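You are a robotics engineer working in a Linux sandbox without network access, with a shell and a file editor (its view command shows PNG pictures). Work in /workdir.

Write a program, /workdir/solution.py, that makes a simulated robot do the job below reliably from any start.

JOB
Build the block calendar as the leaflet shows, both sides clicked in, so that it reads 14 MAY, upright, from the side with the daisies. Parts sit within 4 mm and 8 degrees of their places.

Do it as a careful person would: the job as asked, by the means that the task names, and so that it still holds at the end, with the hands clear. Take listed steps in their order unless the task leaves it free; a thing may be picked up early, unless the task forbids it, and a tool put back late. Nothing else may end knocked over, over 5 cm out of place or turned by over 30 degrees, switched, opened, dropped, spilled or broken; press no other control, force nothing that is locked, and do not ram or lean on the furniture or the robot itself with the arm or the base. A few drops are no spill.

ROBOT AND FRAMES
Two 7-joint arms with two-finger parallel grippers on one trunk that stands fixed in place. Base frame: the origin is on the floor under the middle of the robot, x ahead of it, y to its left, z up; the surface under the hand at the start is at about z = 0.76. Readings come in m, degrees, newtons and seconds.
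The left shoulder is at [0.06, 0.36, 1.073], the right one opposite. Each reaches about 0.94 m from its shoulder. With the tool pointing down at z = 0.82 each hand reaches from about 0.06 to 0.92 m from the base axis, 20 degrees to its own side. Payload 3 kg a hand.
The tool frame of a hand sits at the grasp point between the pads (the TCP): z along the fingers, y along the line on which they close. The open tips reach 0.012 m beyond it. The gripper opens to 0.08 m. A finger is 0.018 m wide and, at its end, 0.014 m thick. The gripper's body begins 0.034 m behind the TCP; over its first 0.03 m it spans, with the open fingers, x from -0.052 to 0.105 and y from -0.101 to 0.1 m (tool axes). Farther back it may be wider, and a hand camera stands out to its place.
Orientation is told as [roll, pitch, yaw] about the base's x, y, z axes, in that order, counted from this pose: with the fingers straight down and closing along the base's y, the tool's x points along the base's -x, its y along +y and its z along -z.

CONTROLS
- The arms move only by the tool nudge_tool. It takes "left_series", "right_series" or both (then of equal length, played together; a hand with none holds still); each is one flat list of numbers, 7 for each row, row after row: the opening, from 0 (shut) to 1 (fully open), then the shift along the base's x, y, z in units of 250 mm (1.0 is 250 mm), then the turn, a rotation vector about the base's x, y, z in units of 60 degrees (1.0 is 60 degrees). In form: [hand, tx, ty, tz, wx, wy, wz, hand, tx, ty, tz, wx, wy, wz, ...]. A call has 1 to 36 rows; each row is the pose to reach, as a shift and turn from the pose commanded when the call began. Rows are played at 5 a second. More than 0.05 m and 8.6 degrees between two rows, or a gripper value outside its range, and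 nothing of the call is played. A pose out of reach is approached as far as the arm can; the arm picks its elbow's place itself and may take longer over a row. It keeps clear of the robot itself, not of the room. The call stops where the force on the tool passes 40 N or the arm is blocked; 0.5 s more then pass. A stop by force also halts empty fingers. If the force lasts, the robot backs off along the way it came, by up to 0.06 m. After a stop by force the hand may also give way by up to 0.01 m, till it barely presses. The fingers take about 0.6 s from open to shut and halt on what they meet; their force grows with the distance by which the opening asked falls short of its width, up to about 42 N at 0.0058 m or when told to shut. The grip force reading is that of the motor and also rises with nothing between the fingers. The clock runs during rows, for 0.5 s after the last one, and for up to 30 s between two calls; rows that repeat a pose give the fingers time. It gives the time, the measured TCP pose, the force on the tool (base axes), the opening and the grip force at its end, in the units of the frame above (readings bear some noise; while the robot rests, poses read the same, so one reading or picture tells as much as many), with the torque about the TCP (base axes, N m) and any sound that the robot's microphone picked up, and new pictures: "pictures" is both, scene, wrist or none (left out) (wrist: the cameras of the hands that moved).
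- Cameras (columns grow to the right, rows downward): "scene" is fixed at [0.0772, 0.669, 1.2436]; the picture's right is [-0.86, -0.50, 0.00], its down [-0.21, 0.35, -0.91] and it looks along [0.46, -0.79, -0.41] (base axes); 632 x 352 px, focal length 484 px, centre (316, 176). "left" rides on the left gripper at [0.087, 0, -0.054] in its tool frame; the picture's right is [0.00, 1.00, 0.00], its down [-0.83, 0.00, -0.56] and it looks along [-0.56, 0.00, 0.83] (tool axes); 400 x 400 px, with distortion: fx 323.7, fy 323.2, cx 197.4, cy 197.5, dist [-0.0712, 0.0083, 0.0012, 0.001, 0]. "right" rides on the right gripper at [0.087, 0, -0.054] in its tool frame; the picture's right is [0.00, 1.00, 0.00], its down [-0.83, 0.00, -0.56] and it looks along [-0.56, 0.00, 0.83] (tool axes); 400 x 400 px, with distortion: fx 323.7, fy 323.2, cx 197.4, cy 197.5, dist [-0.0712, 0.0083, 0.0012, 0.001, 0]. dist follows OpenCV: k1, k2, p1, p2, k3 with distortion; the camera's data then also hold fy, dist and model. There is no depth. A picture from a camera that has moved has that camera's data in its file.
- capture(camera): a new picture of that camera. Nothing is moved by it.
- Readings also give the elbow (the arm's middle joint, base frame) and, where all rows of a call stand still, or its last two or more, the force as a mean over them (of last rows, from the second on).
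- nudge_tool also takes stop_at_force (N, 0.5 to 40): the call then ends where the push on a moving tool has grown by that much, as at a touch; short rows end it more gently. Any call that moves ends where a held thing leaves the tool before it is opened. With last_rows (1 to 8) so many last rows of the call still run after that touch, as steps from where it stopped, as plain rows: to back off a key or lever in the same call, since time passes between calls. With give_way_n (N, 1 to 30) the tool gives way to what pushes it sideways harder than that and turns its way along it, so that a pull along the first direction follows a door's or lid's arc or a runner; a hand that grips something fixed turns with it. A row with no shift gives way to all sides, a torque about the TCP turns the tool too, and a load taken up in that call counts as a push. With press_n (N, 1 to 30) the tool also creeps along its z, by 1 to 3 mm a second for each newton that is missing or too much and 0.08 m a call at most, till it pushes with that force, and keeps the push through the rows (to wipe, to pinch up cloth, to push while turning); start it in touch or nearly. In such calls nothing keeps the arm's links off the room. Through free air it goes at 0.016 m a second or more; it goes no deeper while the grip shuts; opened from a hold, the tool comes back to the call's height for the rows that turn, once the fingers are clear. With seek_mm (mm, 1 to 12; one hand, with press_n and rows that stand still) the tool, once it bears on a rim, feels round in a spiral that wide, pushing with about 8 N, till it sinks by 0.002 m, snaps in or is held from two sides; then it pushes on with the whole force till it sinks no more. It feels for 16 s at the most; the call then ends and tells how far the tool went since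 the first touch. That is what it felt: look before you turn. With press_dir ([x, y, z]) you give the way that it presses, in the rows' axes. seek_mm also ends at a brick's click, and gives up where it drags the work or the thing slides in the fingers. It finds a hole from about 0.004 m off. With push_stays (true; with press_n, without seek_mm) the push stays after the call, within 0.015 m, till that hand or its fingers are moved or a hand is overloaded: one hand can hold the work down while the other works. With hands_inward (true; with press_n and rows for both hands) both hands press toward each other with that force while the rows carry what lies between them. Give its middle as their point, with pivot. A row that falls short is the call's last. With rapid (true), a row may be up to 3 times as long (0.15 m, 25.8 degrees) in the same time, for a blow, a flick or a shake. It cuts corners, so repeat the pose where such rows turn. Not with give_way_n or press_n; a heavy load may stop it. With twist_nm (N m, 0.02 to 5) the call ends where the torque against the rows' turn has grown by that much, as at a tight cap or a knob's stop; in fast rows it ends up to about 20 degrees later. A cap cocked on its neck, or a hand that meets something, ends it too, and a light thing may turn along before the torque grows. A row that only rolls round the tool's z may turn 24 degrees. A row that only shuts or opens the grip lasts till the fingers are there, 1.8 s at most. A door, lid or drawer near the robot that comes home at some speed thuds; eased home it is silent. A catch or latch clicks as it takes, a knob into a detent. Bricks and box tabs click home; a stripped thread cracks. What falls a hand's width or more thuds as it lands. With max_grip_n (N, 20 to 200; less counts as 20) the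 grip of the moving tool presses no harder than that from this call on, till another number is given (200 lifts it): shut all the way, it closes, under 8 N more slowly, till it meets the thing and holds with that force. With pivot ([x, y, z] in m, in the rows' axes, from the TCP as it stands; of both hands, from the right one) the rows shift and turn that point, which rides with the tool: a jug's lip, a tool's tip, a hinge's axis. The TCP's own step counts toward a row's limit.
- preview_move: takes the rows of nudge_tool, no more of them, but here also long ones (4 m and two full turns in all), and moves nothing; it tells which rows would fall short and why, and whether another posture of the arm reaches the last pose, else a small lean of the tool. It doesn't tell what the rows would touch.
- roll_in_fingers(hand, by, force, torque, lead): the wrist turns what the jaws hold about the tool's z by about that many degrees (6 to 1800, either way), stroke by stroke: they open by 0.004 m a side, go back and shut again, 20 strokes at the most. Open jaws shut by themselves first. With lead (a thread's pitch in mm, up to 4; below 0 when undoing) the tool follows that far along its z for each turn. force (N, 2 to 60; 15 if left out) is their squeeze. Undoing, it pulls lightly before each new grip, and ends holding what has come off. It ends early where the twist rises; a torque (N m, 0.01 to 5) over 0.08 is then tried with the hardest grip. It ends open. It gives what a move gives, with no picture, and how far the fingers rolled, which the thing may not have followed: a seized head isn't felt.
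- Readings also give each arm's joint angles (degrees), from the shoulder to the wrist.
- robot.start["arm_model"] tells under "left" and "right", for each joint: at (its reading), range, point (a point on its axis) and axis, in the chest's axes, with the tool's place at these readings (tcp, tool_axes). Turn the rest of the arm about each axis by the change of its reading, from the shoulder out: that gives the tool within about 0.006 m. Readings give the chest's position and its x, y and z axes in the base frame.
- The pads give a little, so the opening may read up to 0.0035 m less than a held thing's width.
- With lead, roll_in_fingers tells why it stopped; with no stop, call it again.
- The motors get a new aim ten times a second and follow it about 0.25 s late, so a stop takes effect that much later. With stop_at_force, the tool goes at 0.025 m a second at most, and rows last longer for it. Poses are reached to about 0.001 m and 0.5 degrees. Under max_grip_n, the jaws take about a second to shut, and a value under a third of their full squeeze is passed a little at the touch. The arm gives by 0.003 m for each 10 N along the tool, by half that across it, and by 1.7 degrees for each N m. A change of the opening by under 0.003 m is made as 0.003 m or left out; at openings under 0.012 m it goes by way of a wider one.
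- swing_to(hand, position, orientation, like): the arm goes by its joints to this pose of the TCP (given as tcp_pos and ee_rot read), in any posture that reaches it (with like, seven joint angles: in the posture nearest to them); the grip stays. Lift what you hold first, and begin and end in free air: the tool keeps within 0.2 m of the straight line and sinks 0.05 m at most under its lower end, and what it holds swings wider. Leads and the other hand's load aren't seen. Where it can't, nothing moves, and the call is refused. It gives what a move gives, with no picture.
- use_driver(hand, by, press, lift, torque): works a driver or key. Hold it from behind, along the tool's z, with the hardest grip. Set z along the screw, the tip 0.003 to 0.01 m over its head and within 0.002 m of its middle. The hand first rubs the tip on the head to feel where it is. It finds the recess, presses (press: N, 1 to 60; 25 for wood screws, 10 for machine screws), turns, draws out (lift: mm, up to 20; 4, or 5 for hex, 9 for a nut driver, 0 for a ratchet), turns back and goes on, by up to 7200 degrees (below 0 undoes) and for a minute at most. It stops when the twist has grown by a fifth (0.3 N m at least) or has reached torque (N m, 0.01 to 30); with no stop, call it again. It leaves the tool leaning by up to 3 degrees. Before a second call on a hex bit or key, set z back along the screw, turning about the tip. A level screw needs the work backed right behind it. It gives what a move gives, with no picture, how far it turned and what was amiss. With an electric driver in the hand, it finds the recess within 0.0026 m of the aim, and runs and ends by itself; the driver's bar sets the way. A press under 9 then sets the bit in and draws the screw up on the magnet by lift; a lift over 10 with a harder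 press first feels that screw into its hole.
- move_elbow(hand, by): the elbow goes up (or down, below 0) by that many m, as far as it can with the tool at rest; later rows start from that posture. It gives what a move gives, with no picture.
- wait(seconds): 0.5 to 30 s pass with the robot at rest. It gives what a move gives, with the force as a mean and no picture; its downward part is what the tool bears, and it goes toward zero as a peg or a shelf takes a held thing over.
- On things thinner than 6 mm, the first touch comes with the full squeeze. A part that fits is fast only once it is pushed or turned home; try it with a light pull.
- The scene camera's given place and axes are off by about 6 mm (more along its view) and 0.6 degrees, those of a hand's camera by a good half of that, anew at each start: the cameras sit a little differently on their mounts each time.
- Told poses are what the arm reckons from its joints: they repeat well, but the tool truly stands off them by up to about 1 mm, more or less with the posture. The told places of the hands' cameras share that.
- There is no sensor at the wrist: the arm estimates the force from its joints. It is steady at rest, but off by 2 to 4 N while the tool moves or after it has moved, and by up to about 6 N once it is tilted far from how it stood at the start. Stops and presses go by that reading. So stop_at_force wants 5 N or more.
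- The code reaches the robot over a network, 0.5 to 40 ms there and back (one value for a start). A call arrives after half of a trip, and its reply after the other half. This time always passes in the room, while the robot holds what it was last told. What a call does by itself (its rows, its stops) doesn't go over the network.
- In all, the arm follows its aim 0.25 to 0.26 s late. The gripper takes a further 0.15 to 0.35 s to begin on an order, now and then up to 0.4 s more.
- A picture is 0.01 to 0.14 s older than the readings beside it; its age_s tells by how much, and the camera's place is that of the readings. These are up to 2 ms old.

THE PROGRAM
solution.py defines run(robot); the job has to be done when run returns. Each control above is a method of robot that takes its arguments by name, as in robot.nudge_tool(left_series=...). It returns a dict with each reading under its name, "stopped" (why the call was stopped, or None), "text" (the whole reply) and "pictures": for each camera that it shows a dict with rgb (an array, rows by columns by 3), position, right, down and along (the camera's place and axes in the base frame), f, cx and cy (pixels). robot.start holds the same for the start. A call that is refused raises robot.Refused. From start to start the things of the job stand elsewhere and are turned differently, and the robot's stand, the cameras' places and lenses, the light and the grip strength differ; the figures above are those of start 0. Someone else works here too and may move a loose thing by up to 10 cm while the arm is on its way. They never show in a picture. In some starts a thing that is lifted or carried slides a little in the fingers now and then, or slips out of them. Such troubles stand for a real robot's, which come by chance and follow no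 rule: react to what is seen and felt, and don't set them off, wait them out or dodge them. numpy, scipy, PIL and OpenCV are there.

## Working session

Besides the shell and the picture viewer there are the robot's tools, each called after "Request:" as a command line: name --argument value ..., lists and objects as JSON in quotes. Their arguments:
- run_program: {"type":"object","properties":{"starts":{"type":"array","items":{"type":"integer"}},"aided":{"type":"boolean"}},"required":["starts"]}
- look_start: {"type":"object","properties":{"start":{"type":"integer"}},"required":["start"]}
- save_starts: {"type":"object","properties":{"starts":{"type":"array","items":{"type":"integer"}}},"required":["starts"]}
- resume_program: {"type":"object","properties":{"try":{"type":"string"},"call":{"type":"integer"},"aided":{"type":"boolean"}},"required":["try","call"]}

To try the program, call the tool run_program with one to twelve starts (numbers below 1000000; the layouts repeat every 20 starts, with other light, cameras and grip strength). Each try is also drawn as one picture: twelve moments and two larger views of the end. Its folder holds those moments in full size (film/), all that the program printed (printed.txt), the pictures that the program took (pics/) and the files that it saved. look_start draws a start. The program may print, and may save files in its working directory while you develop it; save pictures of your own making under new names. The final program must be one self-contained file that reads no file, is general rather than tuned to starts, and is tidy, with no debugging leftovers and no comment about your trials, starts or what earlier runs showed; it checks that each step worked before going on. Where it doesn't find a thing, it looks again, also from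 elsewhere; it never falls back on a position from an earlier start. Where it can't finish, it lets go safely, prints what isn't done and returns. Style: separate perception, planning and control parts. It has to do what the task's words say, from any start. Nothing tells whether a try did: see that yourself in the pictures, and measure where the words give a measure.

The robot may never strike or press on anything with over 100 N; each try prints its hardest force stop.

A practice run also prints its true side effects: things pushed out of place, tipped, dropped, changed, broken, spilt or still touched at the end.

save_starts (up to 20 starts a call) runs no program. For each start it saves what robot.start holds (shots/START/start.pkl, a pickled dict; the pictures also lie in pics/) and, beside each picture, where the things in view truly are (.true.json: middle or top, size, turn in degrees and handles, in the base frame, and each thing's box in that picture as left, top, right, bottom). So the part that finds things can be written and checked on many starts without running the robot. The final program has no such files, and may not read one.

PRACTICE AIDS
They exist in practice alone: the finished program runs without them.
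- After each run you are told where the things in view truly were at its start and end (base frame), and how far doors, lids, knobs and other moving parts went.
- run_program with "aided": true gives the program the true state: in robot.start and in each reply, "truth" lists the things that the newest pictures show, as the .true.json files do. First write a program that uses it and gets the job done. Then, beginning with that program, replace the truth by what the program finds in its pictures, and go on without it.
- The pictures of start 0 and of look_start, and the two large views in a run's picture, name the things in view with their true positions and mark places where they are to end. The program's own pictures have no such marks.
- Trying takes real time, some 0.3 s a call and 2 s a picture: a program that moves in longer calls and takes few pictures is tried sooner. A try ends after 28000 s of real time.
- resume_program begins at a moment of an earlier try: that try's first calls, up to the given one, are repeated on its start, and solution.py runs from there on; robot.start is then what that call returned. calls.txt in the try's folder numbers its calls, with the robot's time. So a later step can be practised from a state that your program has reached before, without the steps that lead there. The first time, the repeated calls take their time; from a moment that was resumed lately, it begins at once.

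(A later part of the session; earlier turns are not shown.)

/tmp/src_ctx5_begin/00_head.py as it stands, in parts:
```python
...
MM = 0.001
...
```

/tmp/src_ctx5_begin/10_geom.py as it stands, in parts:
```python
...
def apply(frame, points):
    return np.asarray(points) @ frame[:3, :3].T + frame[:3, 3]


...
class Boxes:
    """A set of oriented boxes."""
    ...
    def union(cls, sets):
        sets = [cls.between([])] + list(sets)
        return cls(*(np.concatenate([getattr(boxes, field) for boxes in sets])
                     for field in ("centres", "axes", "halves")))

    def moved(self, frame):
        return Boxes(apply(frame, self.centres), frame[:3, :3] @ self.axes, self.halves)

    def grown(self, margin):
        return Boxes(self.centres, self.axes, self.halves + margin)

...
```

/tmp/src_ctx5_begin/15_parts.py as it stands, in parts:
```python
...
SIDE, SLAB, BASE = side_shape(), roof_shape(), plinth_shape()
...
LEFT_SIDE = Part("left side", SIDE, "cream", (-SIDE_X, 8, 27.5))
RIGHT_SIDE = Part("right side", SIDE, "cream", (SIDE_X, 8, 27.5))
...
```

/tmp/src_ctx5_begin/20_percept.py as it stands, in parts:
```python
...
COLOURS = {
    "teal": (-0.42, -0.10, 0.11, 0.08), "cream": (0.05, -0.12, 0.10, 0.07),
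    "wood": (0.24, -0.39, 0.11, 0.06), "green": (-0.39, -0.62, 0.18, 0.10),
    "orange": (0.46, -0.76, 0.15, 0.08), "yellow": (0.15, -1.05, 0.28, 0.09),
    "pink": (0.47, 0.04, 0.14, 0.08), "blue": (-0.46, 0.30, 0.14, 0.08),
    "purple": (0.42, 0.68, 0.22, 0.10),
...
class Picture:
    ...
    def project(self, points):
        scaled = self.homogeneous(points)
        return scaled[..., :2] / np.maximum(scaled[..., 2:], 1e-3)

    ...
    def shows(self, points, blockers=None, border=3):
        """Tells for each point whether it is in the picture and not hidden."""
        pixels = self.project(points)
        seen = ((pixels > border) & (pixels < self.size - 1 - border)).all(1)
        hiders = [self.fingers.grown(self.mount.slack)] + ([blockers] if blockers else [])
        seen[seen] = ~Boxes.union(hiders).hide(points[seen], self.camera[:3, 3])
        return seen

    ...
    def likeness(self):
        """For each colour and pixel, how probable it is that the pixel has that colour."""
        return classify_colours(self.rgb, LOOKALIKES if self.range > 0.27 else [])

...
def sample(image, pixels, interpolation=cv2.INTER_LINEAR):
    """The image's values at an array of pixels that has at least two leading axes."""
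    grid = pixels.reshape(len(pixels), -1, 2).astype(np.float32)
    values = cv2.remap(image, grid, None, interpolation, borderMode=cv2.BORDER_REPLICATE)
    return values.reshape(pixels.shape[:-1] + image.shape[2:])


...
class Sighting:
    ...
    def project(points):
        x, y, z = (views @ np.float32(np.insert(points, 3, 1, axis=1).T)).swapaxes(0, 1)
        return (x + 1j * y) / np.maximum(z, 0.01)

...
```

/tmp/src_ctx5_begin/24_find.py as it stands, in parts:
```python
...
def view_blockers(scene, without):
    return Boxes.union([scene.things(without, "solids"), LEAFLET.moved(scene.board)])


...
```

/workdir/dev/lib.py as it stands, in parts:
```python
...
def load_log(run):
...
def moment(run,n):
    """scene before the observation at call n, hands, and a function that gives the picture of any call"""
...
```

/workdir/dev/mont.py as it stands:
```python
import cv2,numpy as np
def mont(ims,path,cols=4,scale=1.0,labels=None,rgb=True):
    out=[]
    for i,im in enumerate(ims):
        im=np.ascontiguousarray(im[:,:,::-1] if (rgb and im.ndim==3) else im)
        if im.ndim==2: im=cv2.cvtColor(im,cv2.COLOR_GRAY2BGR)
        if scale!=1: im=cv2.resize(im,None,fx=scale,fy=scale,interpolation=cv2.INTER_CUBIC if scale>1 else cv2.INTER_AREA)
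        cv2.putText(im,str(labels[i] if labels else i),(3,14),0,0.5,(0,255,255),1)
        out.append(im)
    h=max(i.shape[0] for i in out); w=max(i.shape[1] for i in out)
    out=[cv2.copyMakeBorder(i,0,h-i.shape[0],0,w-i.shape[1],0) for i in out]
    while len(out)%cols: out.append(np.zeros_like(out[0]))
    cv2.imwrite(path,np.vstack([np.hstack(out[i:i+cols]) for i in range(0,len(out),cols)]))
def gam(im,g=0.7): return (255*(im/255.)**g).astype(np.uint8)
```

View /workdir/dev/m.png

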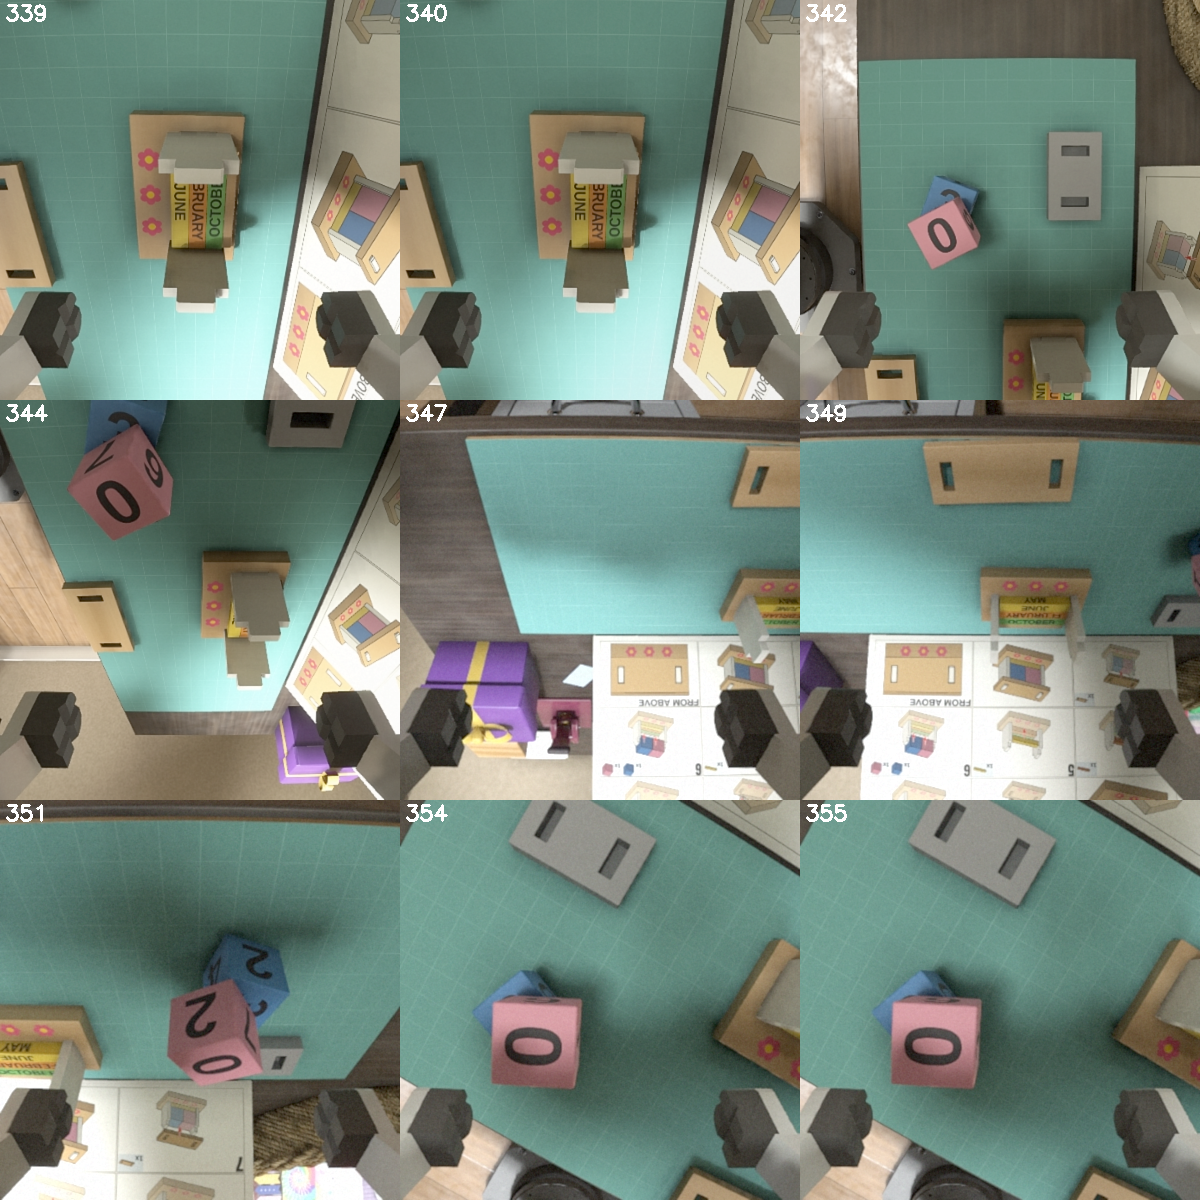

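```bash
cd /workdir; cat src/20_percept.py; sed -n 1,60p src/15_parts.py | head -5
```

```text
# ======================================================================================
# Perception
# ======================================================================================

# Colours as (log red/green, log blue/green), with their spread along and across the hue.
COLOURS = {
    "teal": (-0.42, -0.10, 0.11, 0.08), "cream": (0.05, -0.12, 0.10, 0.07),
    "wood": (0.24, -0.39, 0.11, 0.06), "green": (-0.39, -0.62, 0.18, 0.10),
    "orange": (0.46, -0.76, 0.15, 0.08), "yellow": (0.15, -1.05, 0.28, 0.09),
    "pink": (0.47, 0.04, 0.14, 0.08), "blue": (-0.46, 0.30, 0.14, 0.08),
    "purple": (0.42, 0.68, 0.22, 0.10),
}
# What a colour may pass for from afar, where it is thin or in glare, and how much that counts.
LOOKALIKES = [("orange", "wood", 0.5), ("pink", "cream", 0.3), ("wood", "cream", 0.3),
              ("yellow", "cream", 0.25)]


def camera_pose(shot):
    """The place that a picture's camera is told to have: x right, y down, z along its view."""
    axes = np.column_stack([shot["right"], shot["down"], shot["along"]])
    return pose(shot["position"], Rotation.from_matrix(axes).as_matrix())


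class Picture:
    """A picture of a hand's camera, freed of distortion."""

    def __init__(self, shot, mount, tool, gap):
        lens = np.array([[shot["f"], 0, shot["cx"]], [0, shot.get("fy", shot["f"]), shot["cy"]],
                         [0, 0, 1.0]])
        height, width = shot["rgb"].shape[:2]
        maps = cv2.initUndistortRectifyMap(lens, np.array(shot.get("dist", np.zeros(5))), None,
                                           lens, (width, height), cv2.CV_32FC1)
        self.rgb = cv2.remap(shot["rgb"].astype(np.float32), *maps, cv2.INTER_CUBIC,
                             borderMode=cv2.BORDER_REPLICATE).clip(0, 255)
        self.told = camera_pose(shot)
        self.lens, self.size, self.tool, self.mount = lens, np.array([width, height]), tool, mount
        self.fingers = finger_boxes(gap).moved(tool)
        self.range = (self.told[2, 3] - TABLE_HEIGHT) / max(-self.told[2, 2], 0.3)

    @property
    def camera(self):
        return self.told @ self.mount.correction

    def homogeneous(self, points):
        camera = self.camera
        return (np.asarray(points) - camera[:3, 3]) @ camera[:3, :3] @ self.lens.T

    def project(self, points):
        scaled = self.homogeneous(points)
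        return scaled[..., :2] / np.maximum(scaled[..., 2:], 1e-3)

    def on_plane(self, pixels, height):
        """Where the pixels' rays meet the level plane at that height."""
        camera = self.camera
        rays = np.insert(pixels, 2, 1.0, axis=1) @ np.linalg.inv(self.lens).T @ camera[:3, :3].T
        return camera[:3, 3] + rays * ((height - camera[2, 3]) / np.minimum(rays[:, 2:], -1e-3))

    def shows(self, points, blockers=None, border=3):
        """Tells for each point whether it is in the picture and not hidden."""
        pixels = self.project(points)
        seen = ((pixels > border) & (pixels < self.size - 1 - border)).all(1)
        hiders = [self.fingers.grown(self.mount.slack)] + ([blockers] if blockers else [])
        seen[seen] = ~Boxes.union(hiders).hide(points[seen], self.camera[:3, 3])
        return seen

    def likeness(self):
        """For each colour and pixel, how probable it is that the pixel has that colour."""
        return classify_colours(self.rgb, LOOKALIKES if self.range > 0.27 else [])

    def edginess(self):
        """How near each pixel is to an edge: one image for each 30 degrees, stacked in rows."""
        smooth = cv2.GaussianBlur(self.rgb, (0, 0), 1.0)
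        down, right = np.gradient(2 * smooth / (3 + 0.02 * smooth.mean(2, keepdims=True)),
                                  axis=(0, 1))
        window, images = (1 + 2 * round(1.2 * MM * self.lens[0, 0] / self.range),) * 2, []
        for way in np.exp(1j * np.radians(range(0, 180, 30))):
            change = (right + 1j * down) * np.complex64(way).conj()
            contrast = np.linalg.norm(change.imag, axis=2) - np.linalg.norm(change.real, axis=2)
            images.append(cv2.blur(cv2.dilate(1 - 2 / (2 + contrast.clip(0)), np.ones(window)),
                                   window))
        return np.vstack(images)


def sample(image, pixels, interpolation=cv2.INTER_LINEAR):
    """The image's values at an array of pixels that has at least two leading axes."""
    grid = pixels.reshape(len(pixels), -1, 2).astype(np.float32)
    values = cv2.remap(image, grid, None, interpolation, borderMode=cv2.BORDER_REPLICATE)
    return values.reshape(pixels.shape[:-1] + image.shape[2:])


def classify_colours(rgb, lookalikes):
    """The colours' probabilities in a picture, whose cast is judged by the board's teal."""
    smooth = np.sqrt(cv2.GaussianBlur(rgb * rgb, (0, 0), 1.2))
    logs = np.log(smooth + 4)
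    chroma = np.dstack([logs[..., 0] - logs[..., 1], logs[..., 2] - logs[..., 1]])
    cast = chroma - np.float32(COLOURS["teal"][:2])
    board = (np.abs(cast) < 0.2).all(2) & (smooth[..., 1] > 25) & (smooth[..., 1] < 245)
    if board.sum() > 3000:
        chroma -= 0.7 * np.median(cast[board], axis=0)
    noise = (2.5 / (smooth[..., 1] + 4)) ** 2
    glare = 0.1 * np.clip((smooth.max(2) - 235) / 20, 0, 1)
    scores = {}
    for name, (red, blue, along, across) in COLOURS.items():
        hue = unit(np.float32([red, blue]))
        offset = chroma - np.float32([red, blue])
        radial, lateral = offset @ hue, offset @ np.float32([-hue[1], hue[0]])
        misfit = (radial ** 2 / (along ** 2 + noise + glare * (radial < 0) * (red ** 2 + blue ** 2))
                  + lateral ** 2 / (across ** 2 + noise + 0.1 * glare))
        scores[name] = (1 + misfit / 8) ** -5
    total = sum(scores.values()) + 0.002
    likeness = {name: (score / total).astype(np.float32) for name, score in scores.items()}
    for name, other, share in lookalikes:
        likeness[name] = likeness[name] + np.float32(share * scores[other] / total)
    return likeness


def spread(shift, spin, axes=np.eye(3)):
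    """The uncertainty of a pose: millimetres along and degrees about the given axes."""
    scales = np.concatenate([np.broadcast_to(shift, 3) * MM, np.radians(np.broadcast_to(spin, 3))])
    return np.kron(np.eye(2), axes) * scales


class Traces:
    """The contrast across short pieces of a shape's edges, as the pictures show it.

    grain: by how many pixels a piece may be off; more than one where it is close to the lens
    """

    STEP = 0.5
    PIECE = 14
    SAMPLES = np.linspace(-0.9, 0.9, 9)

    def __init__(self, shape, frame, pictures, blockers, reach):
        self.offsets = np.arange(-reach, reach + self.STEP / 2, self.STEP)
        blockers = Boxes.union([shape.solids.moved(frame), blockers])
        found = [self._trace(shape, frame, picture, blockers) for picture in pictures]
        self.slopes, self.contrast, self.weights = (np.concatenate(field) for field in zip(*found))
        self.grain = np.maximum(0.33 * MM * np.linalg.norm(self.slopes[:, :3], axis=1), 1.0)

    def _trace(self, shape, frame, picture, blockers):
        ends = apply(frame, shape.edges)
        lengths = np.linalg.norm(np.diff(picture.project(ends), axis=1)[:, 0], axis=1)
        lengths[(picture.homogeneous(ends)[..., 2] < 0.01).any(1)] = 0
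        counts = np.where(lengths < 7, 0, np.clip(np.round(lengths / self.PIECE), 1, 30))
        edge = np.repeat(np.arange(len(ends)), counts.astype(int))
        rank = np.arange(len(edge)) - np.searchsorted(edge, edge)
        share = (1 - 4 / lengths[edge]) / counts[edge]
        along = (2 / lengths[edge])[:, None] + share[:, None] * (
            rank[:, None] + 0.5 + self.SAMPLES / 2)
        points = ends[edge, :1] + along[..., None] * np.diff(ends, axis=1)[edge]
        seen = picture.shows(points[:, ::4].reshape(-1, 3), blockers).reshape(-1, 3).all(1)
        insets = shape.edge_insets(apply(inverse(frame), picture.camera[:3, 3]))
        points = (points + (insets @ frame[:3, :3].T)[edge, None])[seen]
        if not len(points):
            return np.zeros((0, 6)), np.zeros((0, len(self.offsets))), np.zeros(0)

        pixels = picture.project(points)
        way = pixels[:, -1] - pixels[:, 0]
        length = np.linalg.norm(way, axis=1)
        normal = way[:, ::-1] * (-1, 1) / length[:, None]
        steps = np.arange(-2, len(self.offsets) + 2) * self.STEP + self.offsets[0]
        grid = pixels[:, :, None] + normal[:, None, None] * steps[:, None]
        profile = sample(picture.rgb, grid).mean(1)
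        change = np.linalg.norm(profile[:, 4:] - profile[:, :-4], axis=2)
        contrast = change / (3.0 + 0.02 * profile[:, 2:-2].mean(2))

        middle = points[:, len(self.SAMPLES) // 2]
        nudged = picture.project(middle[:, None] + np.eye(3) * 1e-5)
        slope = ((nudged - picture.project(middle)[:, None]) @ normal[..., None])[..., 0] / 1e-5
        slopes = np.hstack([slope, np.cross(middle - frame[:3, 3], slope)])
        return slopes, contrast, np.minimum(length / self.PIECE, 1.2)

    def best_twist(self, uncertainty):
        """Tries a grid of poses for the one that lays the most edge on contrast."""
        effect = self.slopes @ uncertainty
        directions = np.linalg.svd(effect * self.weights[:, None], full_matrices=False)[2][:3]
        grids = []
        for direction in directions:
            pixels = max(np.percentile(np.abs(effect @ direction), 85), 1e-3)
            count = int(min(2.5 * pixels, self.offsets[-1]) / 1.2)
            grids.append(np.arange(-count, count + 1) * 1.2 / pixels)
        trials = np.stack(np.meshgrid(*grids), -1).reshape(-1, 3) @ directions
        merit = np.pad(self.contrast / (self.contrast + 4), ((0, 0), (1, 1)), constant_values=0.2)
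        index = (trials @ effect.T - self.offsets[0]) / self.STEP + 1.5
        index = np.clip(index, 0, merit.shape[1] - 1).astype(int)
        score = merit[np.arange(len(merit)), index] @ self.weights / self.weights.sum()
        return uncertainty @ trials[np.argmax(score - 0.004 * (trials ** 2).sum(1))]

    def matches(self, twist, tolerance):
        """For each piece the place and the strength of the peak that fits this twist best."""
        before, peak, after = self.contrast[:, :-2], self.contrast[:, 1:-1], self.contrast[:, 2:]
        places = self.offsets[1:-1] + self.STEP / 2 * (before - after) / np.minimum(
            before - 2 * peak + after, -1e-6)
        strength = np.where((peak > before) & (peak >= after), np.clip((peak - 1) / 2, 0, 1), 0)
        misfit = (places - (self.slopes @ twist)[:, None]) / self.grain[:, None]
        nearness = np.exp(-0.5 * (misfit / tolerance) ** 2)
        best = np.arange(len(peak)), np.argmax(strength * np.sqrt(peak) * nearness, axis=1)
        return places[best], strength[best]


class Sighting:
    """A fitted pose.

    support: the share of the visible edges that the pictures bear out
    length: how many pieces of edge are visible
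    colour: the share of the visible faces that has the part's colour
    doubt: what speaks against it otherwise
    """

    def __init__(self, frame, support=0.0, length=0.0, information=np.zeros((6, 6))):
        self.pose, self.support, self.length, self.information = frame, support, length, information
        self.colour = self.in_view = self.doubt = 0.0

    @property
    def merit(self):
        return (self.support * min(self.colour / 0.7, 1.0) * min(self.in_view / 0.5, 1.0)
                - self.doubt)

    @property
    def rank(self):
        """Of two sightings of the same part, the one of higher rank is to be believed."""
        return self.merit + 0.6 * self.colour


def fit_edges(shape, guess, pictures, uncertainty, blockers, reach=14):
    """The pose near the guess at which the shape's edges lie on those in the pictures."""
    traces = Traces(shape, guess, pictures, blockers, reach)
    if len(traces.weights) < 6:
        return Sighting(guess)
    frame = twisted(guess, traces.best_twist(uncertainty))
    prior = np.linalg.inv(uncertainty @ uncertainty.T)
    for tolerance in (2.5, 1.5, 1.0):
        traces = Traces(shape, frame, pictures, blockers, 5)
        if len(traces.weights) < 6:
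            return Sighting(guess)
        twist, drift = np.zeros(6), twist_between(guess, frame)
        for _ in range(4):
            places, strength = traces.matches(twist, tolerance)
            misfit = (places - traces.slopes @ twist) / traces.grain
            weights = (traces.weights * strength / (1 + (2 * misfit / tolerance) ** 2) ** 1.5
                       / (0.6 * traces.grain) ** 2)
            information = traces.slopes.T @ (traces.slopes * weights[:, None])
            twist = np.linalg.solve(information + prior,
                                    traces.slopes.T @ (weights * places) - prior @ drift)
        frame = twisted(frame, twist)
    borne_out = np.minimum(2 * strength, 1) * (np.abs(misfit) < 1.0)
    length = traces.weights.sum()
    return Sighting(frame, borne_out @ traces.weights / length, length, information)


def colour_share(part, frame, pictures, blockers):
    """How much of what should be the part has its colour, and how much of it is in view.

    Glare may hide any colour.
    """
    points = apply(frame, part.shape.skin)
    values, in_view = [], 0.0
    for picture in pictures:
        seen = picture.shows(points, blockers)
        if seen.any():
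            pixels = picture.project(points[seen])[None]
            values.append(np.maximum(sample(picture.likeness[part.colour], pixels),
                                     0.55 * (sample(picture.rgb, pixels).max(2) > 245)))
            in_view = max(in_view, seen.mean())
    return (float(np.hstack(values).mean()) if values else 0.0), in_view


def rough_fits(part, frames, picture, skin=None):
    """How well the part fits the picture at each of many poses, in three shares.

    They tell how much of its skin has its colour, how much of a rim round it has that colour,
    too, and how much of its outline lies on edges. Pixels are complex numbers here.
    """
    views = np.float32(picture.lens @ inverse(picture.camera)[:3] @ frames)

    def project(points):
        x, y, z = (views @ np.float32(np.insert(points, 3, 1, axis=1).T)).swapaxes(0, 1)
        return (x + 1j * y) / np.maximum(z, 0.01)

    def share(image, pixels, layer=0):
        inside = ((pixels.real > 0) & (pixels.real < picture.size[0] - 1)
                  & (pixels.imag > 0) & (pixels.imag < picture.size[1] - 1))
        grid = np.stack([pixels.real, pixels.imag + layer * picture.size[1]], -1)
        return np.where(inside, sample(image, grid), 0.25).mean(1)

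    corners, rows = project(part.shape.corners), np.arange(len(frames))[:, None]
    ways = np.complex64(np.exp(-2j * np.pi * np.arange(16) / 16))
    hull = corners[rows, (corners[:, None] * ways[:, None]).real.argmax(2)]
    legs = np.roll(hull, -1, axis=1) - hull
    ends = np.abs(legs).cumsum(1)
    stations = ends[:, -1:] * np.float32(np.arange(0.5, 32) / 32)
    leg = rows, (ends[:, None] < stations[..., None]).sum(2)
    along = legs[leg] / np.abs(legs[leg])
    outline = hull[leg] + legs[leg] - along * (ends[leg] - stations)
    rim = outline - 1j * along * (4 * MM * picture.lens[0, 0] / views[:, 2, 3:])
    likeness = picture.likeness[part.colour]
    return (share(likeness, project(part.shape.skin[::2] if skin is None else skin)),
            share(likeness, rim),
            share(picture.edginess, outline, np.round(np.angle(along) * 6 / np.pi) % 6))


def rough_merits(*arguments):
    covered, spilt, edged = rough_fits(*arguments)
    return covered - 0.7 * spilt + 0.8 * edged - np.maximum(0.45 - covered, 0) * 3


def level_candidates(part, floor, picture, allowed, others, cover=None):
    """The poses that fit best of those in which the part lies at that height, clear of others.

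    cover: boxes in the part's frame that hide some of it
    """
    shape = part.shape
    rotation, period = shape.stance, min(shape.period, 180)
    pixels = np.argwhere(picture.likeness[part.colour][::2, ::2] > 0.3)[:, ::-1] * 2.0
    middle = rotation @ shape.blocks.centres[0]
    centres = picture.on_plane(pixels, floor + shape.depth(rotation) + middle[2])
    centres = centres[np.linalg.norm(centres - picture.camera[:3, 3], axis=1) < 0.6]
    pitch = max(2.5 * MM, np.sort(shape.half)[1] / 6)
    cells = np.unique(np.round(centres[allowed(centres), :2] / pitch), axis=0)
    if not len(cells):
        return []
    centres = np.insert(cells * pitch, 2, centres[0, 2], axis=1)
    frames, merits = [], []
    for angle in range(0, period, 6):
        turned = pose(rotation=turn(EZ, angle) @ rotation) @ pose(-shape.blocks.centres[0])
        frames.append(np.tile(turned, (len(centres), 1, 1)))
        frames[-1][:, :3, 3] += centres
        eye = apply(inverse(turned), picture.camera[:3, 3] - centres.mean(0))
        skin = cover and shape.skin[~cover.hide(shape.skin, eye)]
        merits.append(rough_merits(part, frames[-1], picture, skin))
    found = best_distinct(shape, np.concatenate(frames), np.concatenate(merits), others,
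                          6 if part is PLINTH else 4)
    return found + [about_face(frame) for frame in found if shape.period > period]


def tumbled_candidates(part, point, floor, pictures, others):
    """Poses near the point, turned any way, that fit the pictures. Found by annealing."""
    shape, random = part.shape, np.random.default_rng(len(pictures))
    frames, merits = np.tile(pose(point), (1500, 1, 1)), np.full(1500, -np.inf)
    for step, size in enumerate(np.append([9, 9, 9], np.geomspace(0.7, 0.04, 120))):
        if step in (20, 50):
            best = np.argsort(-merits)[:len(merits) // 3]
            frames, merits = frames[best], merits[best]
        trials, moves = frames.copy(), random.normal(size=(2, len(frames), 3))
        trials[:, :3, 3] += moves[0] * min(size, 0.7) * 15 * MM
        trials[:, :3, :3] = Rotation.from_rotvec(moves[1] * size / 2).as_matrix() @ frames[:, :3, :3]
        lowest = floor - (trials[:, 2, :3] @ shape.corners.T).min(1)
        trials[:, 2, 3] = np.maximum(trials[:, 2, 3], lowest)
        new = np.mean([rough_merits(part, trials, picture) for picture in pictures], axis=0)
        frames[new > merits], merits = trials[new > merits], np.maximum(new, merits)
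    return best_distinct(shape, frames, merits, others, 8)


def best_distinct(shape, frames, merits, others, count):
    """The best of the poses that are clear of the other things and unlike each other."""
    best = np.argsort(-merits)[:min((merits > 0.15).sum(), 3000)]
    frames, found = frames[best][shape.solids.clearance(frames[best], others) > -5 * MM], []
    while len(found) < count and len(frames):
        found.append(frames[0])
        twins = (frames[0] @ shape.symmetries)[:, :3, :3]
        alike = np.einsum("nij,sij->ns", frames[:, :3, :3], twins).max(1) > 2.93
        near = np.linalg.norm(frames[:, :3, 3] - frames[0, :3, 3], axis=1) < shape.radius / 4
        frames = frames[~(near & alike)]
    return found


def find_board(pictures):
    """The board's pose from the teal in the pictures, or None if its outline isn't whole."""
    pitch, height = 3 * MM, TABLE_HEIGHT + BOARD_SIZE[2]
    x, y = np.meshgrid(np.arange(0.1, 1.2, pitch), np.arange(-0.8, 0.8, pitch), indexing="ij")
    points = np.stack([x, y, np.full_like(x, height)], -1)
    teal = np.zeros(x.shape, np.float32)
    for picture in pictures:
        seen = picture.shows(points.reshape(-1, 3)).reshape(x.shape)
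        teal = np.maximum(teal, seen * sample(picture.likeness["teal"], picture.project(points)))
    mask = cv2.morphologyEx(np.uint8(teal > 0.5), cv2.MORPH_OPEN, np.ones((5, 5), np.uint8))
    count, labels, stats, _ = cv2.connectedComponentsWithStats(mask)
    if count < 2:
        return None
    patch = points[labels == 1 + stats[1:, cv2.CC_STAT_AREA].argmax()][:, :2]
    corners = cv2.boxPoints(cv2.minAreaRect(np.float32(patch / MM))) * MM
    short, long = sorted(np.diff(corners[:3], axis=0), key=np.linalg.norm)
    if np.abs(np.linalg.norm([long, short], axis=1) - BOARD_SIZE[:2]).max() > 0.025:
        return None
    right = unit(long) * -np.sign(long[1])
    return pose((*corners.mean(0), height), turn(EZ, heading(right)))


def slotted_shape(blocks, slots, edges):
    """A shape whose first block has two slots, given as spans, side by side along x."""
    x0, x1, y0, y1, z0, z1 = blocks[0]
```

```bash
cd /workdir; cat src/10_geom.py; cat dev/ed.py
```

```text
# ======================================================================================
# Geometry
# ======================================================================================

def pose(position=(0, 0, 0), rotation=None):
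    result = np.eye(4)
    result[:3, 3] = position
    if rotation is not None:
        result[:3, :3] = rotation
    return result


def turn(axis, degrees):
    """The rotation matrix for an angle about a unit axis."""
    return cv2.Rodrigues(np.asarray(axis, float) * np.radians(degrees))[0]


def inverse(frame):
    back = frame[:3, :3].T
    return pose(-back @ frame[:3, 3], back)


def apply(frame, points):
    return np.asarray(points) @ frame[:3, :3].T + frame[:3, 3]


def shifted(frame, shift):
    return pose(frame[:3, 3] + shift, frame[:3, :3])


def about_face(frame):
    """The frame, given half a turn about the vertical."""
    return pose(frame[:3, 3], turn(EZ, 180) @ frame[:3, :3])


def twisted(frame, twist):
    """The frame shifted by twist[:3] and turned about its origin by twist[3:] (radians)."""
    return pose(frame[:3, 3] + twist[:3], cv2.Rodrigues(np.array(twist[3:]))[0] @ frame[:3, :3])


def twist_between(start, end):
    spin = Rotation.from_matrix(end[:3, :3] @ start[:3, :3].T).as_rotvec()
    return np.concatenate([end[:3, 3] - start[:3, 3], spin])


def distance_and_angle(start, end):
    twist = twist_between(start, end)
    return np.linalg.norm(twist[:3]), np.degrees(np.linalg.norm(twist[3:]))


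def least_turned(options, frame):
    return min(options, key=lambda option: distance_and_angle(option, frame)[1])


def heading(vector):
    return np.degrees(np.arctan2(vector[1], vector[0]))


def levelled(rotation):
    """The rotation, tilted by the least that sets one of its axes upright."""
    axis = np.argmax(np.abs(rotation[2]))
    up = rotation[:, axis] * np.sign(rotation[2, axis])
    return Rotation.align_vectors([EZ], [up])[0].as_matrix() @ rotation


def tilt(frame):
    """By how many degrees none of the frame's axes is upright."""
    return np.degrees(np.arccos(min(np.abs(frame[2, :3]).max(), 1.0)))


def unit(vector):
    return vector / np.linalg.norm(vector)


def prism_edges(outline, axis, low, high):
    """The edges of an outline that is drawn out from low to high along an axis."""
    ends = [np.insert(np.array(outline, float), axis, level, axis=1) for level in (low, high)]
    rims = [(end[i - 1], end[i]) for end in ends for i in range(len(outline))]
    return rims + list(zip(*ends))


def block_edges(block):
    x0, x1, y0, y1, z0, z1 = block
    return prism_edges([(x0, y0), (x1, y0), (x1, y1), (x0, y1)], 2, z0, z1)


def right_angle_turns():
    """The 24 rotations that bring a cube onto itself."""
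    return np.round(Rotation.create_group("O").as_matrix())


class Boxes:
    """A set of oriented boxes."""

    FAR = 0.03

    def __init__(self, centres, axes, halves):
        self.centres, self.axes, self.halves = centres, axes, halves

    @classmethod
    def between(cls, spans):
        """Boxes along the axes from their spans (x0, x1, y0, y1, z0, z1) in millimetres."""
        spans = np.array(spans, float).reshape(-1, 3, 2) * MM
        axes = np.tile(np.eye(3), (len(spans), 1, 1))
        return cls(spans.mean(2), axes, np.abs(spans[..., 1] - spans[..., 0]) / 2)

    @classmethod
    def union(cls, sets):
        sets = [cls.between([])] + list(sets)
        return cls(*(np.concatenate([getattr(boxes, field) for boxes in sets])
                     for field in ("centres", "axes", "halves")))

    def moved(self, frame):
        return Boxes(apply(frame, self.centres), frame[:3, :3] @ self.axes, self.halves)

    def grown(self, margin):
        return Boxes(self.centres, self.axes, self.halves + margin)

    def _local(self, points):
        """Each point in the axes of each box."""
        along = (points @ self.axes.transpose(1, 0, 2).reshape(3, -1)).reshape(len(points), -1, 3)
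        return along - np.einsum("ki,kij->kj", self.centres, self.axes)

    def distances(self, points):
        """The distance of each point from each box."""
        return np.linalg.norm(np.maximum(np.abs(self._local(points)) - self.halves, 0), axis=2)

    def hide(self, points, eye):
        """Tells for each point whether a box lies between it and the eye."""
        if not len(points) or not len(self.centres):
            return np.zeros(len(points), bool)
        start = self._local(points)
        way = self._local(eye[None]) - start
        way[np.abs(way) < 1e-9] = 1e-9
        halves = self.halves - 0.05 * MM
        first, second = (-halves - start) / way, (halves - start) / way
        enter, leave = np.minimum(first, second).max(2), np.maximum(first, second).min(2)
        return ((enter < leave) & (leave > 0) & (enter < 1)).any(1)

    def clearance(self, frames, others):
        """The gap to the other boxes (FAR at most, below 0 in overlap) at each of the frames."""
        frames = np.asarray(frames).reshape(-1, 4, 4)
        gaps = np.full(len(frames), self.FAR)
        if not len(frames) or not len(self.centres) or not len(others.centres):
            return gaps
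        centres = self.centres @ frames[:, :3, :3].transpose(0, 2, 1) + frames[:, None, :3, 3]
        apart = others.distances(centres.reshape(-1, 3)).reshape(*centres.shape[:2], -1)
        radii = np.linalg.norm(self.halves, axis=1)[:, None]
        at, own, other = np.nonzero(apart - radii < self.FAR / 2)
        back = (frames[at, :3, :3] @ self.axes[own]).transpose(0, 2, 1)
        relative = back @ others.axes[other]
        offset = back @ (others.centres[other] - centres[at, own])[..., None]
        theirs = relative.transpose(0, 2, 1)
        crossed = np.cross(np.eye(3)[None, :, None], theirs[:, None]).reshape(-1, 9, 3)
        lines = np.concatenate([np.broadcast_to(np.eye(3), theirs.shape), theirs, crossed], 1)
        lengths = np.linalg.norm(lines, axis=2)
        split = (np.abs(lines @ offset) - np.abs(lines) @ self.halves[own][..., None]
                 - np.abs(lines @ relative) @ others.halves[other][..., None])[..., 0]
        split = np.where(lengths > 0.02, split / np.maximum(lengths, 0.02), -1.0)
        np.minimum.at(gaps, at, split.max(1))
        return gaps


class Shape:
    """A rigid shape, given in millimetres.

    blocks: boxes that make up its outside; the first one is where it is gripped
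    edges: what a camera can see of it (the blocks' edges if left out)
    solids: boxes that make it up with its slots left open
    rounding: the radius of a plain block's edges
    """

    def __init__(self, blocks, edges=None, solids=None, rounding=0.0):
        if edges is None:
            edges = [edge for block in blocks for edge in block_edges(block)]
        self.blocks = Boxes.between(blocks)
        self.solids = Boxes.between(solids or blocks)
        self.edges, self.rounding = np.array(edges, float) * MM, rounding * MM
        self.half = self.blocks.halves[0]
        self.corners = self._lattice((-1, 1), self.blocks.halves)
        self.skin = self._lattice((-1, -0.5, 0, 0.5, 1), np.minimum(self.blocks.halves - 2 * MM,
                                                                    0.89 * self.blocks.halves))
        self.radius = np.linalg.norm(self.corners, axis=1).max()
        self.symmetries = [pose(rotation=rotation) for rotation in right_angle_turns()
                           if self._maps_onto_itself(rotation)]

    def _lattice(self, steps, halves):
        signs = np.array([sign for sign in itertools.product(steps, repeat=3)
                          if np.abs(sign).max() == 1])
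        return (self.blocks.centres[:, None] + signs * halves[:, None]).reshape(-1, 3)

    def _maps_onto_itself(self, rotation):
        gaps = np.linalg.norm((self.corners @ rotation.T)[:, None] - self.corners, axis=2)
        return gaps.min(1).max() < 0.1 * MM

    def edge_insets(self, eye):
        """For each edge, from where it would be if it were sharp to where the eye sees it."""
        middles, ways = self.edges.mean(1), self.edges[:, 1] - self.edges[:, 0]
        outward = np.sign(middles) * (ways == 0)
        rim = np.cross(ways, eye - middles)
        rim *= (np.sign((rim * outward).sum(1)) / np.linalg.norm(rim, axis=1))[:, None]
        outline = (rim * outward >= 0).all(1)[:, None]
        return self.rounding * (np.where(outline, rim, outward / np.sqrt(2)) - outward)

    def depth(self, rotation):
        """How far the shape reaches below its origin when it is turned so."""
        return -(self.corners @ rotation[2]).min()

    @property
    def stance(self):
        """A rotation in which the shape lies flat."""
        return turn(EY, 90) if self.half[0] < self.half[2] else np.eye(3)

    @property
    def period(self):
        """After how many degrees about the vertical the lying shape looks the same."""
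        ups = [self.stance @ same[:3, :3] @ self.stance[2] for same in self.symmetries]
        return 360 // sum(up[2] > 0.5 for up in ups)

    def resting(self, rotation, x, y, floor):
        return pose((x, y, floor + self.depth(rotation)), rotation)
def sub(path,*pairs):
    path='/workdir/src/'+[f for f in __import__('os').listdir('/workdir/src') if f.startswith(path)][0] if not path.startswith(('/','dev')) else path
    s=open(path).read()
    for a,b in zip(pairs[::2],pairs[1::2]):
        assert s.count(a)==1,(path,s.count(a),a[:70])
        s=s.replace(a,b)
    open(path,'w').write(s)
def swap(path,start,end,new):
    """replace from the line that starts with `start` up to (not including) `end` (None = end of file)"""
    path='/workdir/src/'+[f for f in __import__('os').listdir('/workdir/src') if f.startswith(path)][0]
    s=open(path).read(); assert s.count(start)==1,(path,s.count(start),start); i=s.index(start); j=len(s) if end is None else s.index(end,i+1)
    open(path,'w').write(s[:i]+new+s[j:])
```

```bash
cd /workdir; cat > /tmp/c1.py <<'E'
exec(open('/workdir/dev/lib.py').read())
def chroma(rgb):
    smooth = np.sqrt(cv2.GaussianBlur(rgb * rgb, (0, 0), 1.2))
    logs = np.log(smooth + 4)
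    ch = np.dstack([logs[..., 0] - logs[..., 1], logs[..., 2] - logs[..., 1]])
    cast = ch - np.float32(COLOURS["teal"][:2])
    board = (np.abs(cast) < 0.2).all(2) & (smooth[..., 1] > 25) & (smooth[..., 1] < 245)
    if board.sum() > 3000: ch -= 0.7 * np.median(cast[board], axis=0)
    return ch,smooth
for run in sorted(glob.glob('runs/02[678]_*')):
    r=os.path.basename(run)
    st,calls=load_log(run)
    caps=[n for name,n,k,rep in calls if name=='capture']
    # first close look at the right side: both sides still in the rack
    tr=[l for l in open(run+'/trace.txt') if 'TRANSFER' in l][0]; n0=int(tr[1:].split()[0])
    n=[c for c in caps if c<=n0][-1]
    sc,H,pic=moment(r,n); out=[]
    for c in [c for c in caps if c<=n0][-1:]+[c for c in caps if c>n0][:1]:
        p=pic(c); ch,sm=chroma(p.rgb)
        if RIGHT_SIDE not in sc.poses: continue
        pts=apply(sc.rack,np.array([(x,y,0) for x in range(-34,35,4) for y in range(-21,22,4) if abs(abs(x)-23)>8])*MM)
        v=p.shows(pts,Boxes.union([s.shape.blocks.moved(sc.poses[s]).grown(.003) for s in(LEFT_SIDE,RIGHT_SIDE)]))
        if v.sum()<5: continue
        a=sample(ch,p.project(pts[v])[None])[0]; la=sample(p.likeness['cream'],p.project(pts[v])[None]).mean()
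        pts=apply(sc.poses[RIGHT_SIDE],SIDE.skin); v=p.shows(pts,view_blockers(sc,[RIGHT_SIDE]))
        b=sample(ch,p.project(pts[v])[None])[0]; lb=sample(p.likeness['cream'],p.project(pts[v])[None]).mean()
        print(r,c,'rack',np.median(a,0),a.std(0),'%.2f'%la,'side',np.median(b,0),np.percentile(b[:,1],[10,90]),'%.2f'%lb)
E
python3 /tmp/c1.py
```

```text
026_start12 47 rack [ 0.028 -0.019] [0.004 0.003] 0.91 side [ 0.049 -0.078] [-0.086 -0.069] 0.94
026_start12 51 rack [ 0.098 -0.071] [0.02  0.045] 0.86 side [ 0.088 -0.168] [-0.179 -0.15 ] 0.88
026_start13 45 rack [ 0.036 -0.041] [0.007 0.011] 0.92 side [ 0.054 -0.094] [-0.112 -0.089] 0.94
026_start13 49 rack [ 0.125 -0.112] [0.03  0.036] 0.78 side [ 0.063 -0.171] [-0.213 -0.16 ] 0.85
026_start5 47 rack [ 0.124 -0.129] [0.023 0.037] 0.77 side [ 0.093 -0.185] [-0.202 -0.174] 0.83
026_start5 49 rack [ 0.091 -0.107] [0.022 0.037] 0.87 side [ 0.102 -0.182] [-0.194 -0.171] 0.84
026_start7 45 rack [ 0.036 -0.041] [0.009 0.007] 0.92 side [ 0.055 -0.139] [-0.163 -0.097] 0.92
026_start7 49 rack [ 0.113 -0.101] [0.028 0.034] 0.83 side [ 0.057 -0.167] [-0.185 -0.159] 0.88
027_start11 45 rack [ 0.048 -0.047] [0.005 0.004] 0.92 side [ 0.064 -0.095] [-0.117 -0.09 ] 0.93
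027_start11 49 rack [ 0.051 -0.052] [0.013 0.029] 0.91 side [ 0.101 -0.19 ] [-0.225 -0.178] 0.82
027_start14 45 rack [ 0.038 -0.044] [0.007 0.007] 0.93 side [ 0.057 -0.092] [-0.103 -0.087] 0.91
027_start14 49 rack [ 0.102 -0.111] [0.033 0.028] 0.85 side [ 0.052 -0.143] [-0.155 -0.131] 0.92
027_start15 45 rack [ 0.031 -0.04 ] [0.006 0.006] 0.93 side [ 0.039 -0.083] [-0.099 -0.079] 0.94
027_start15 49 rack [ 0.103 -0.103] [0.023 0.042] 0.84 side [ 0.075 -0.163] [-0.18 -0.15] 0.90
027_start16 45 rack [ 0.03  -0.041] [0.005 0.004] 0.93 side [ 0.034 -0.093] [-0.124 -0.084] 0.94
027_start16 49 rack [ 0.1   -0.102] [0.024 0.045] 0.82 side [ 0.077 -0.158] [-0.179 -0.138] 0.90
027_start17 45 rack [ 0.05  -0.058] [0.007 0.006] 0.93 side [ 0.063 -0.096] [-0.103 -0.09 ] 0.94
027_start17 49 rack [ 0.109 -0.091] [0.024 0.037] 0.82 side [ 0.079 -0.151] [-0.175 -0.13 ] 0.91
027_start9 47 rack [ 0.024 -0.047] [0.006 0.008] 0.93 side [ 0.04  -0.088] [-0.101 -0.084] 0.94
027_start9 51 rack [ 0.074 -0.099] [0.015 0.033] 0.90 side [ 0.073 -0.161] [-0.179 -0.154] 0.90
028_start11 45 rack [ 0.049 -0.048] [0.005 0.006] 0.92 side [ 0.065 -0.097] [-0.118 -0.089] 0.93
028_start11 49 rack [ 0.052 -0.051] [0.014 0.029] 0.91 side [ 0.098 -0.188] [-0.21  -0.176] 0.83
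028_start17 45 rack [ 0.05  -0.058] [0.006 0.006] 0.93 side [ 0.063 -0.097] [-0.103 -0.09 ] 0.94
028_start17 49 rack [ 0.106 -0.093] [0.025 0.038] 0.82 side [ 0.081 -0.153] [-0.173 -0.132] 0.90
028_start5 47 rack [ 0.129 -0.129] [0.022 0.039] 0.76 side [ 0.077 -0.187] [-0.202 -0.173] 0.83
028_start5 49 rack [ 0.096 -0.108] [0.024 0.038] 0.86 side [ 0.102 -0.18 ] [-0.189 -0.167] 0.85
028_start7 45 rack [ 0.036 -0.041] [0.008 0.006] 0.92 side [ 0.054 -0.139] [-0.164 -0.097] 0.92
028_start7 49 rack [ 0.114 -0.101] [0.029 0.034] 0.83 side [ 0.071 -0.167] [-0.181 -0.158] 0.89
```

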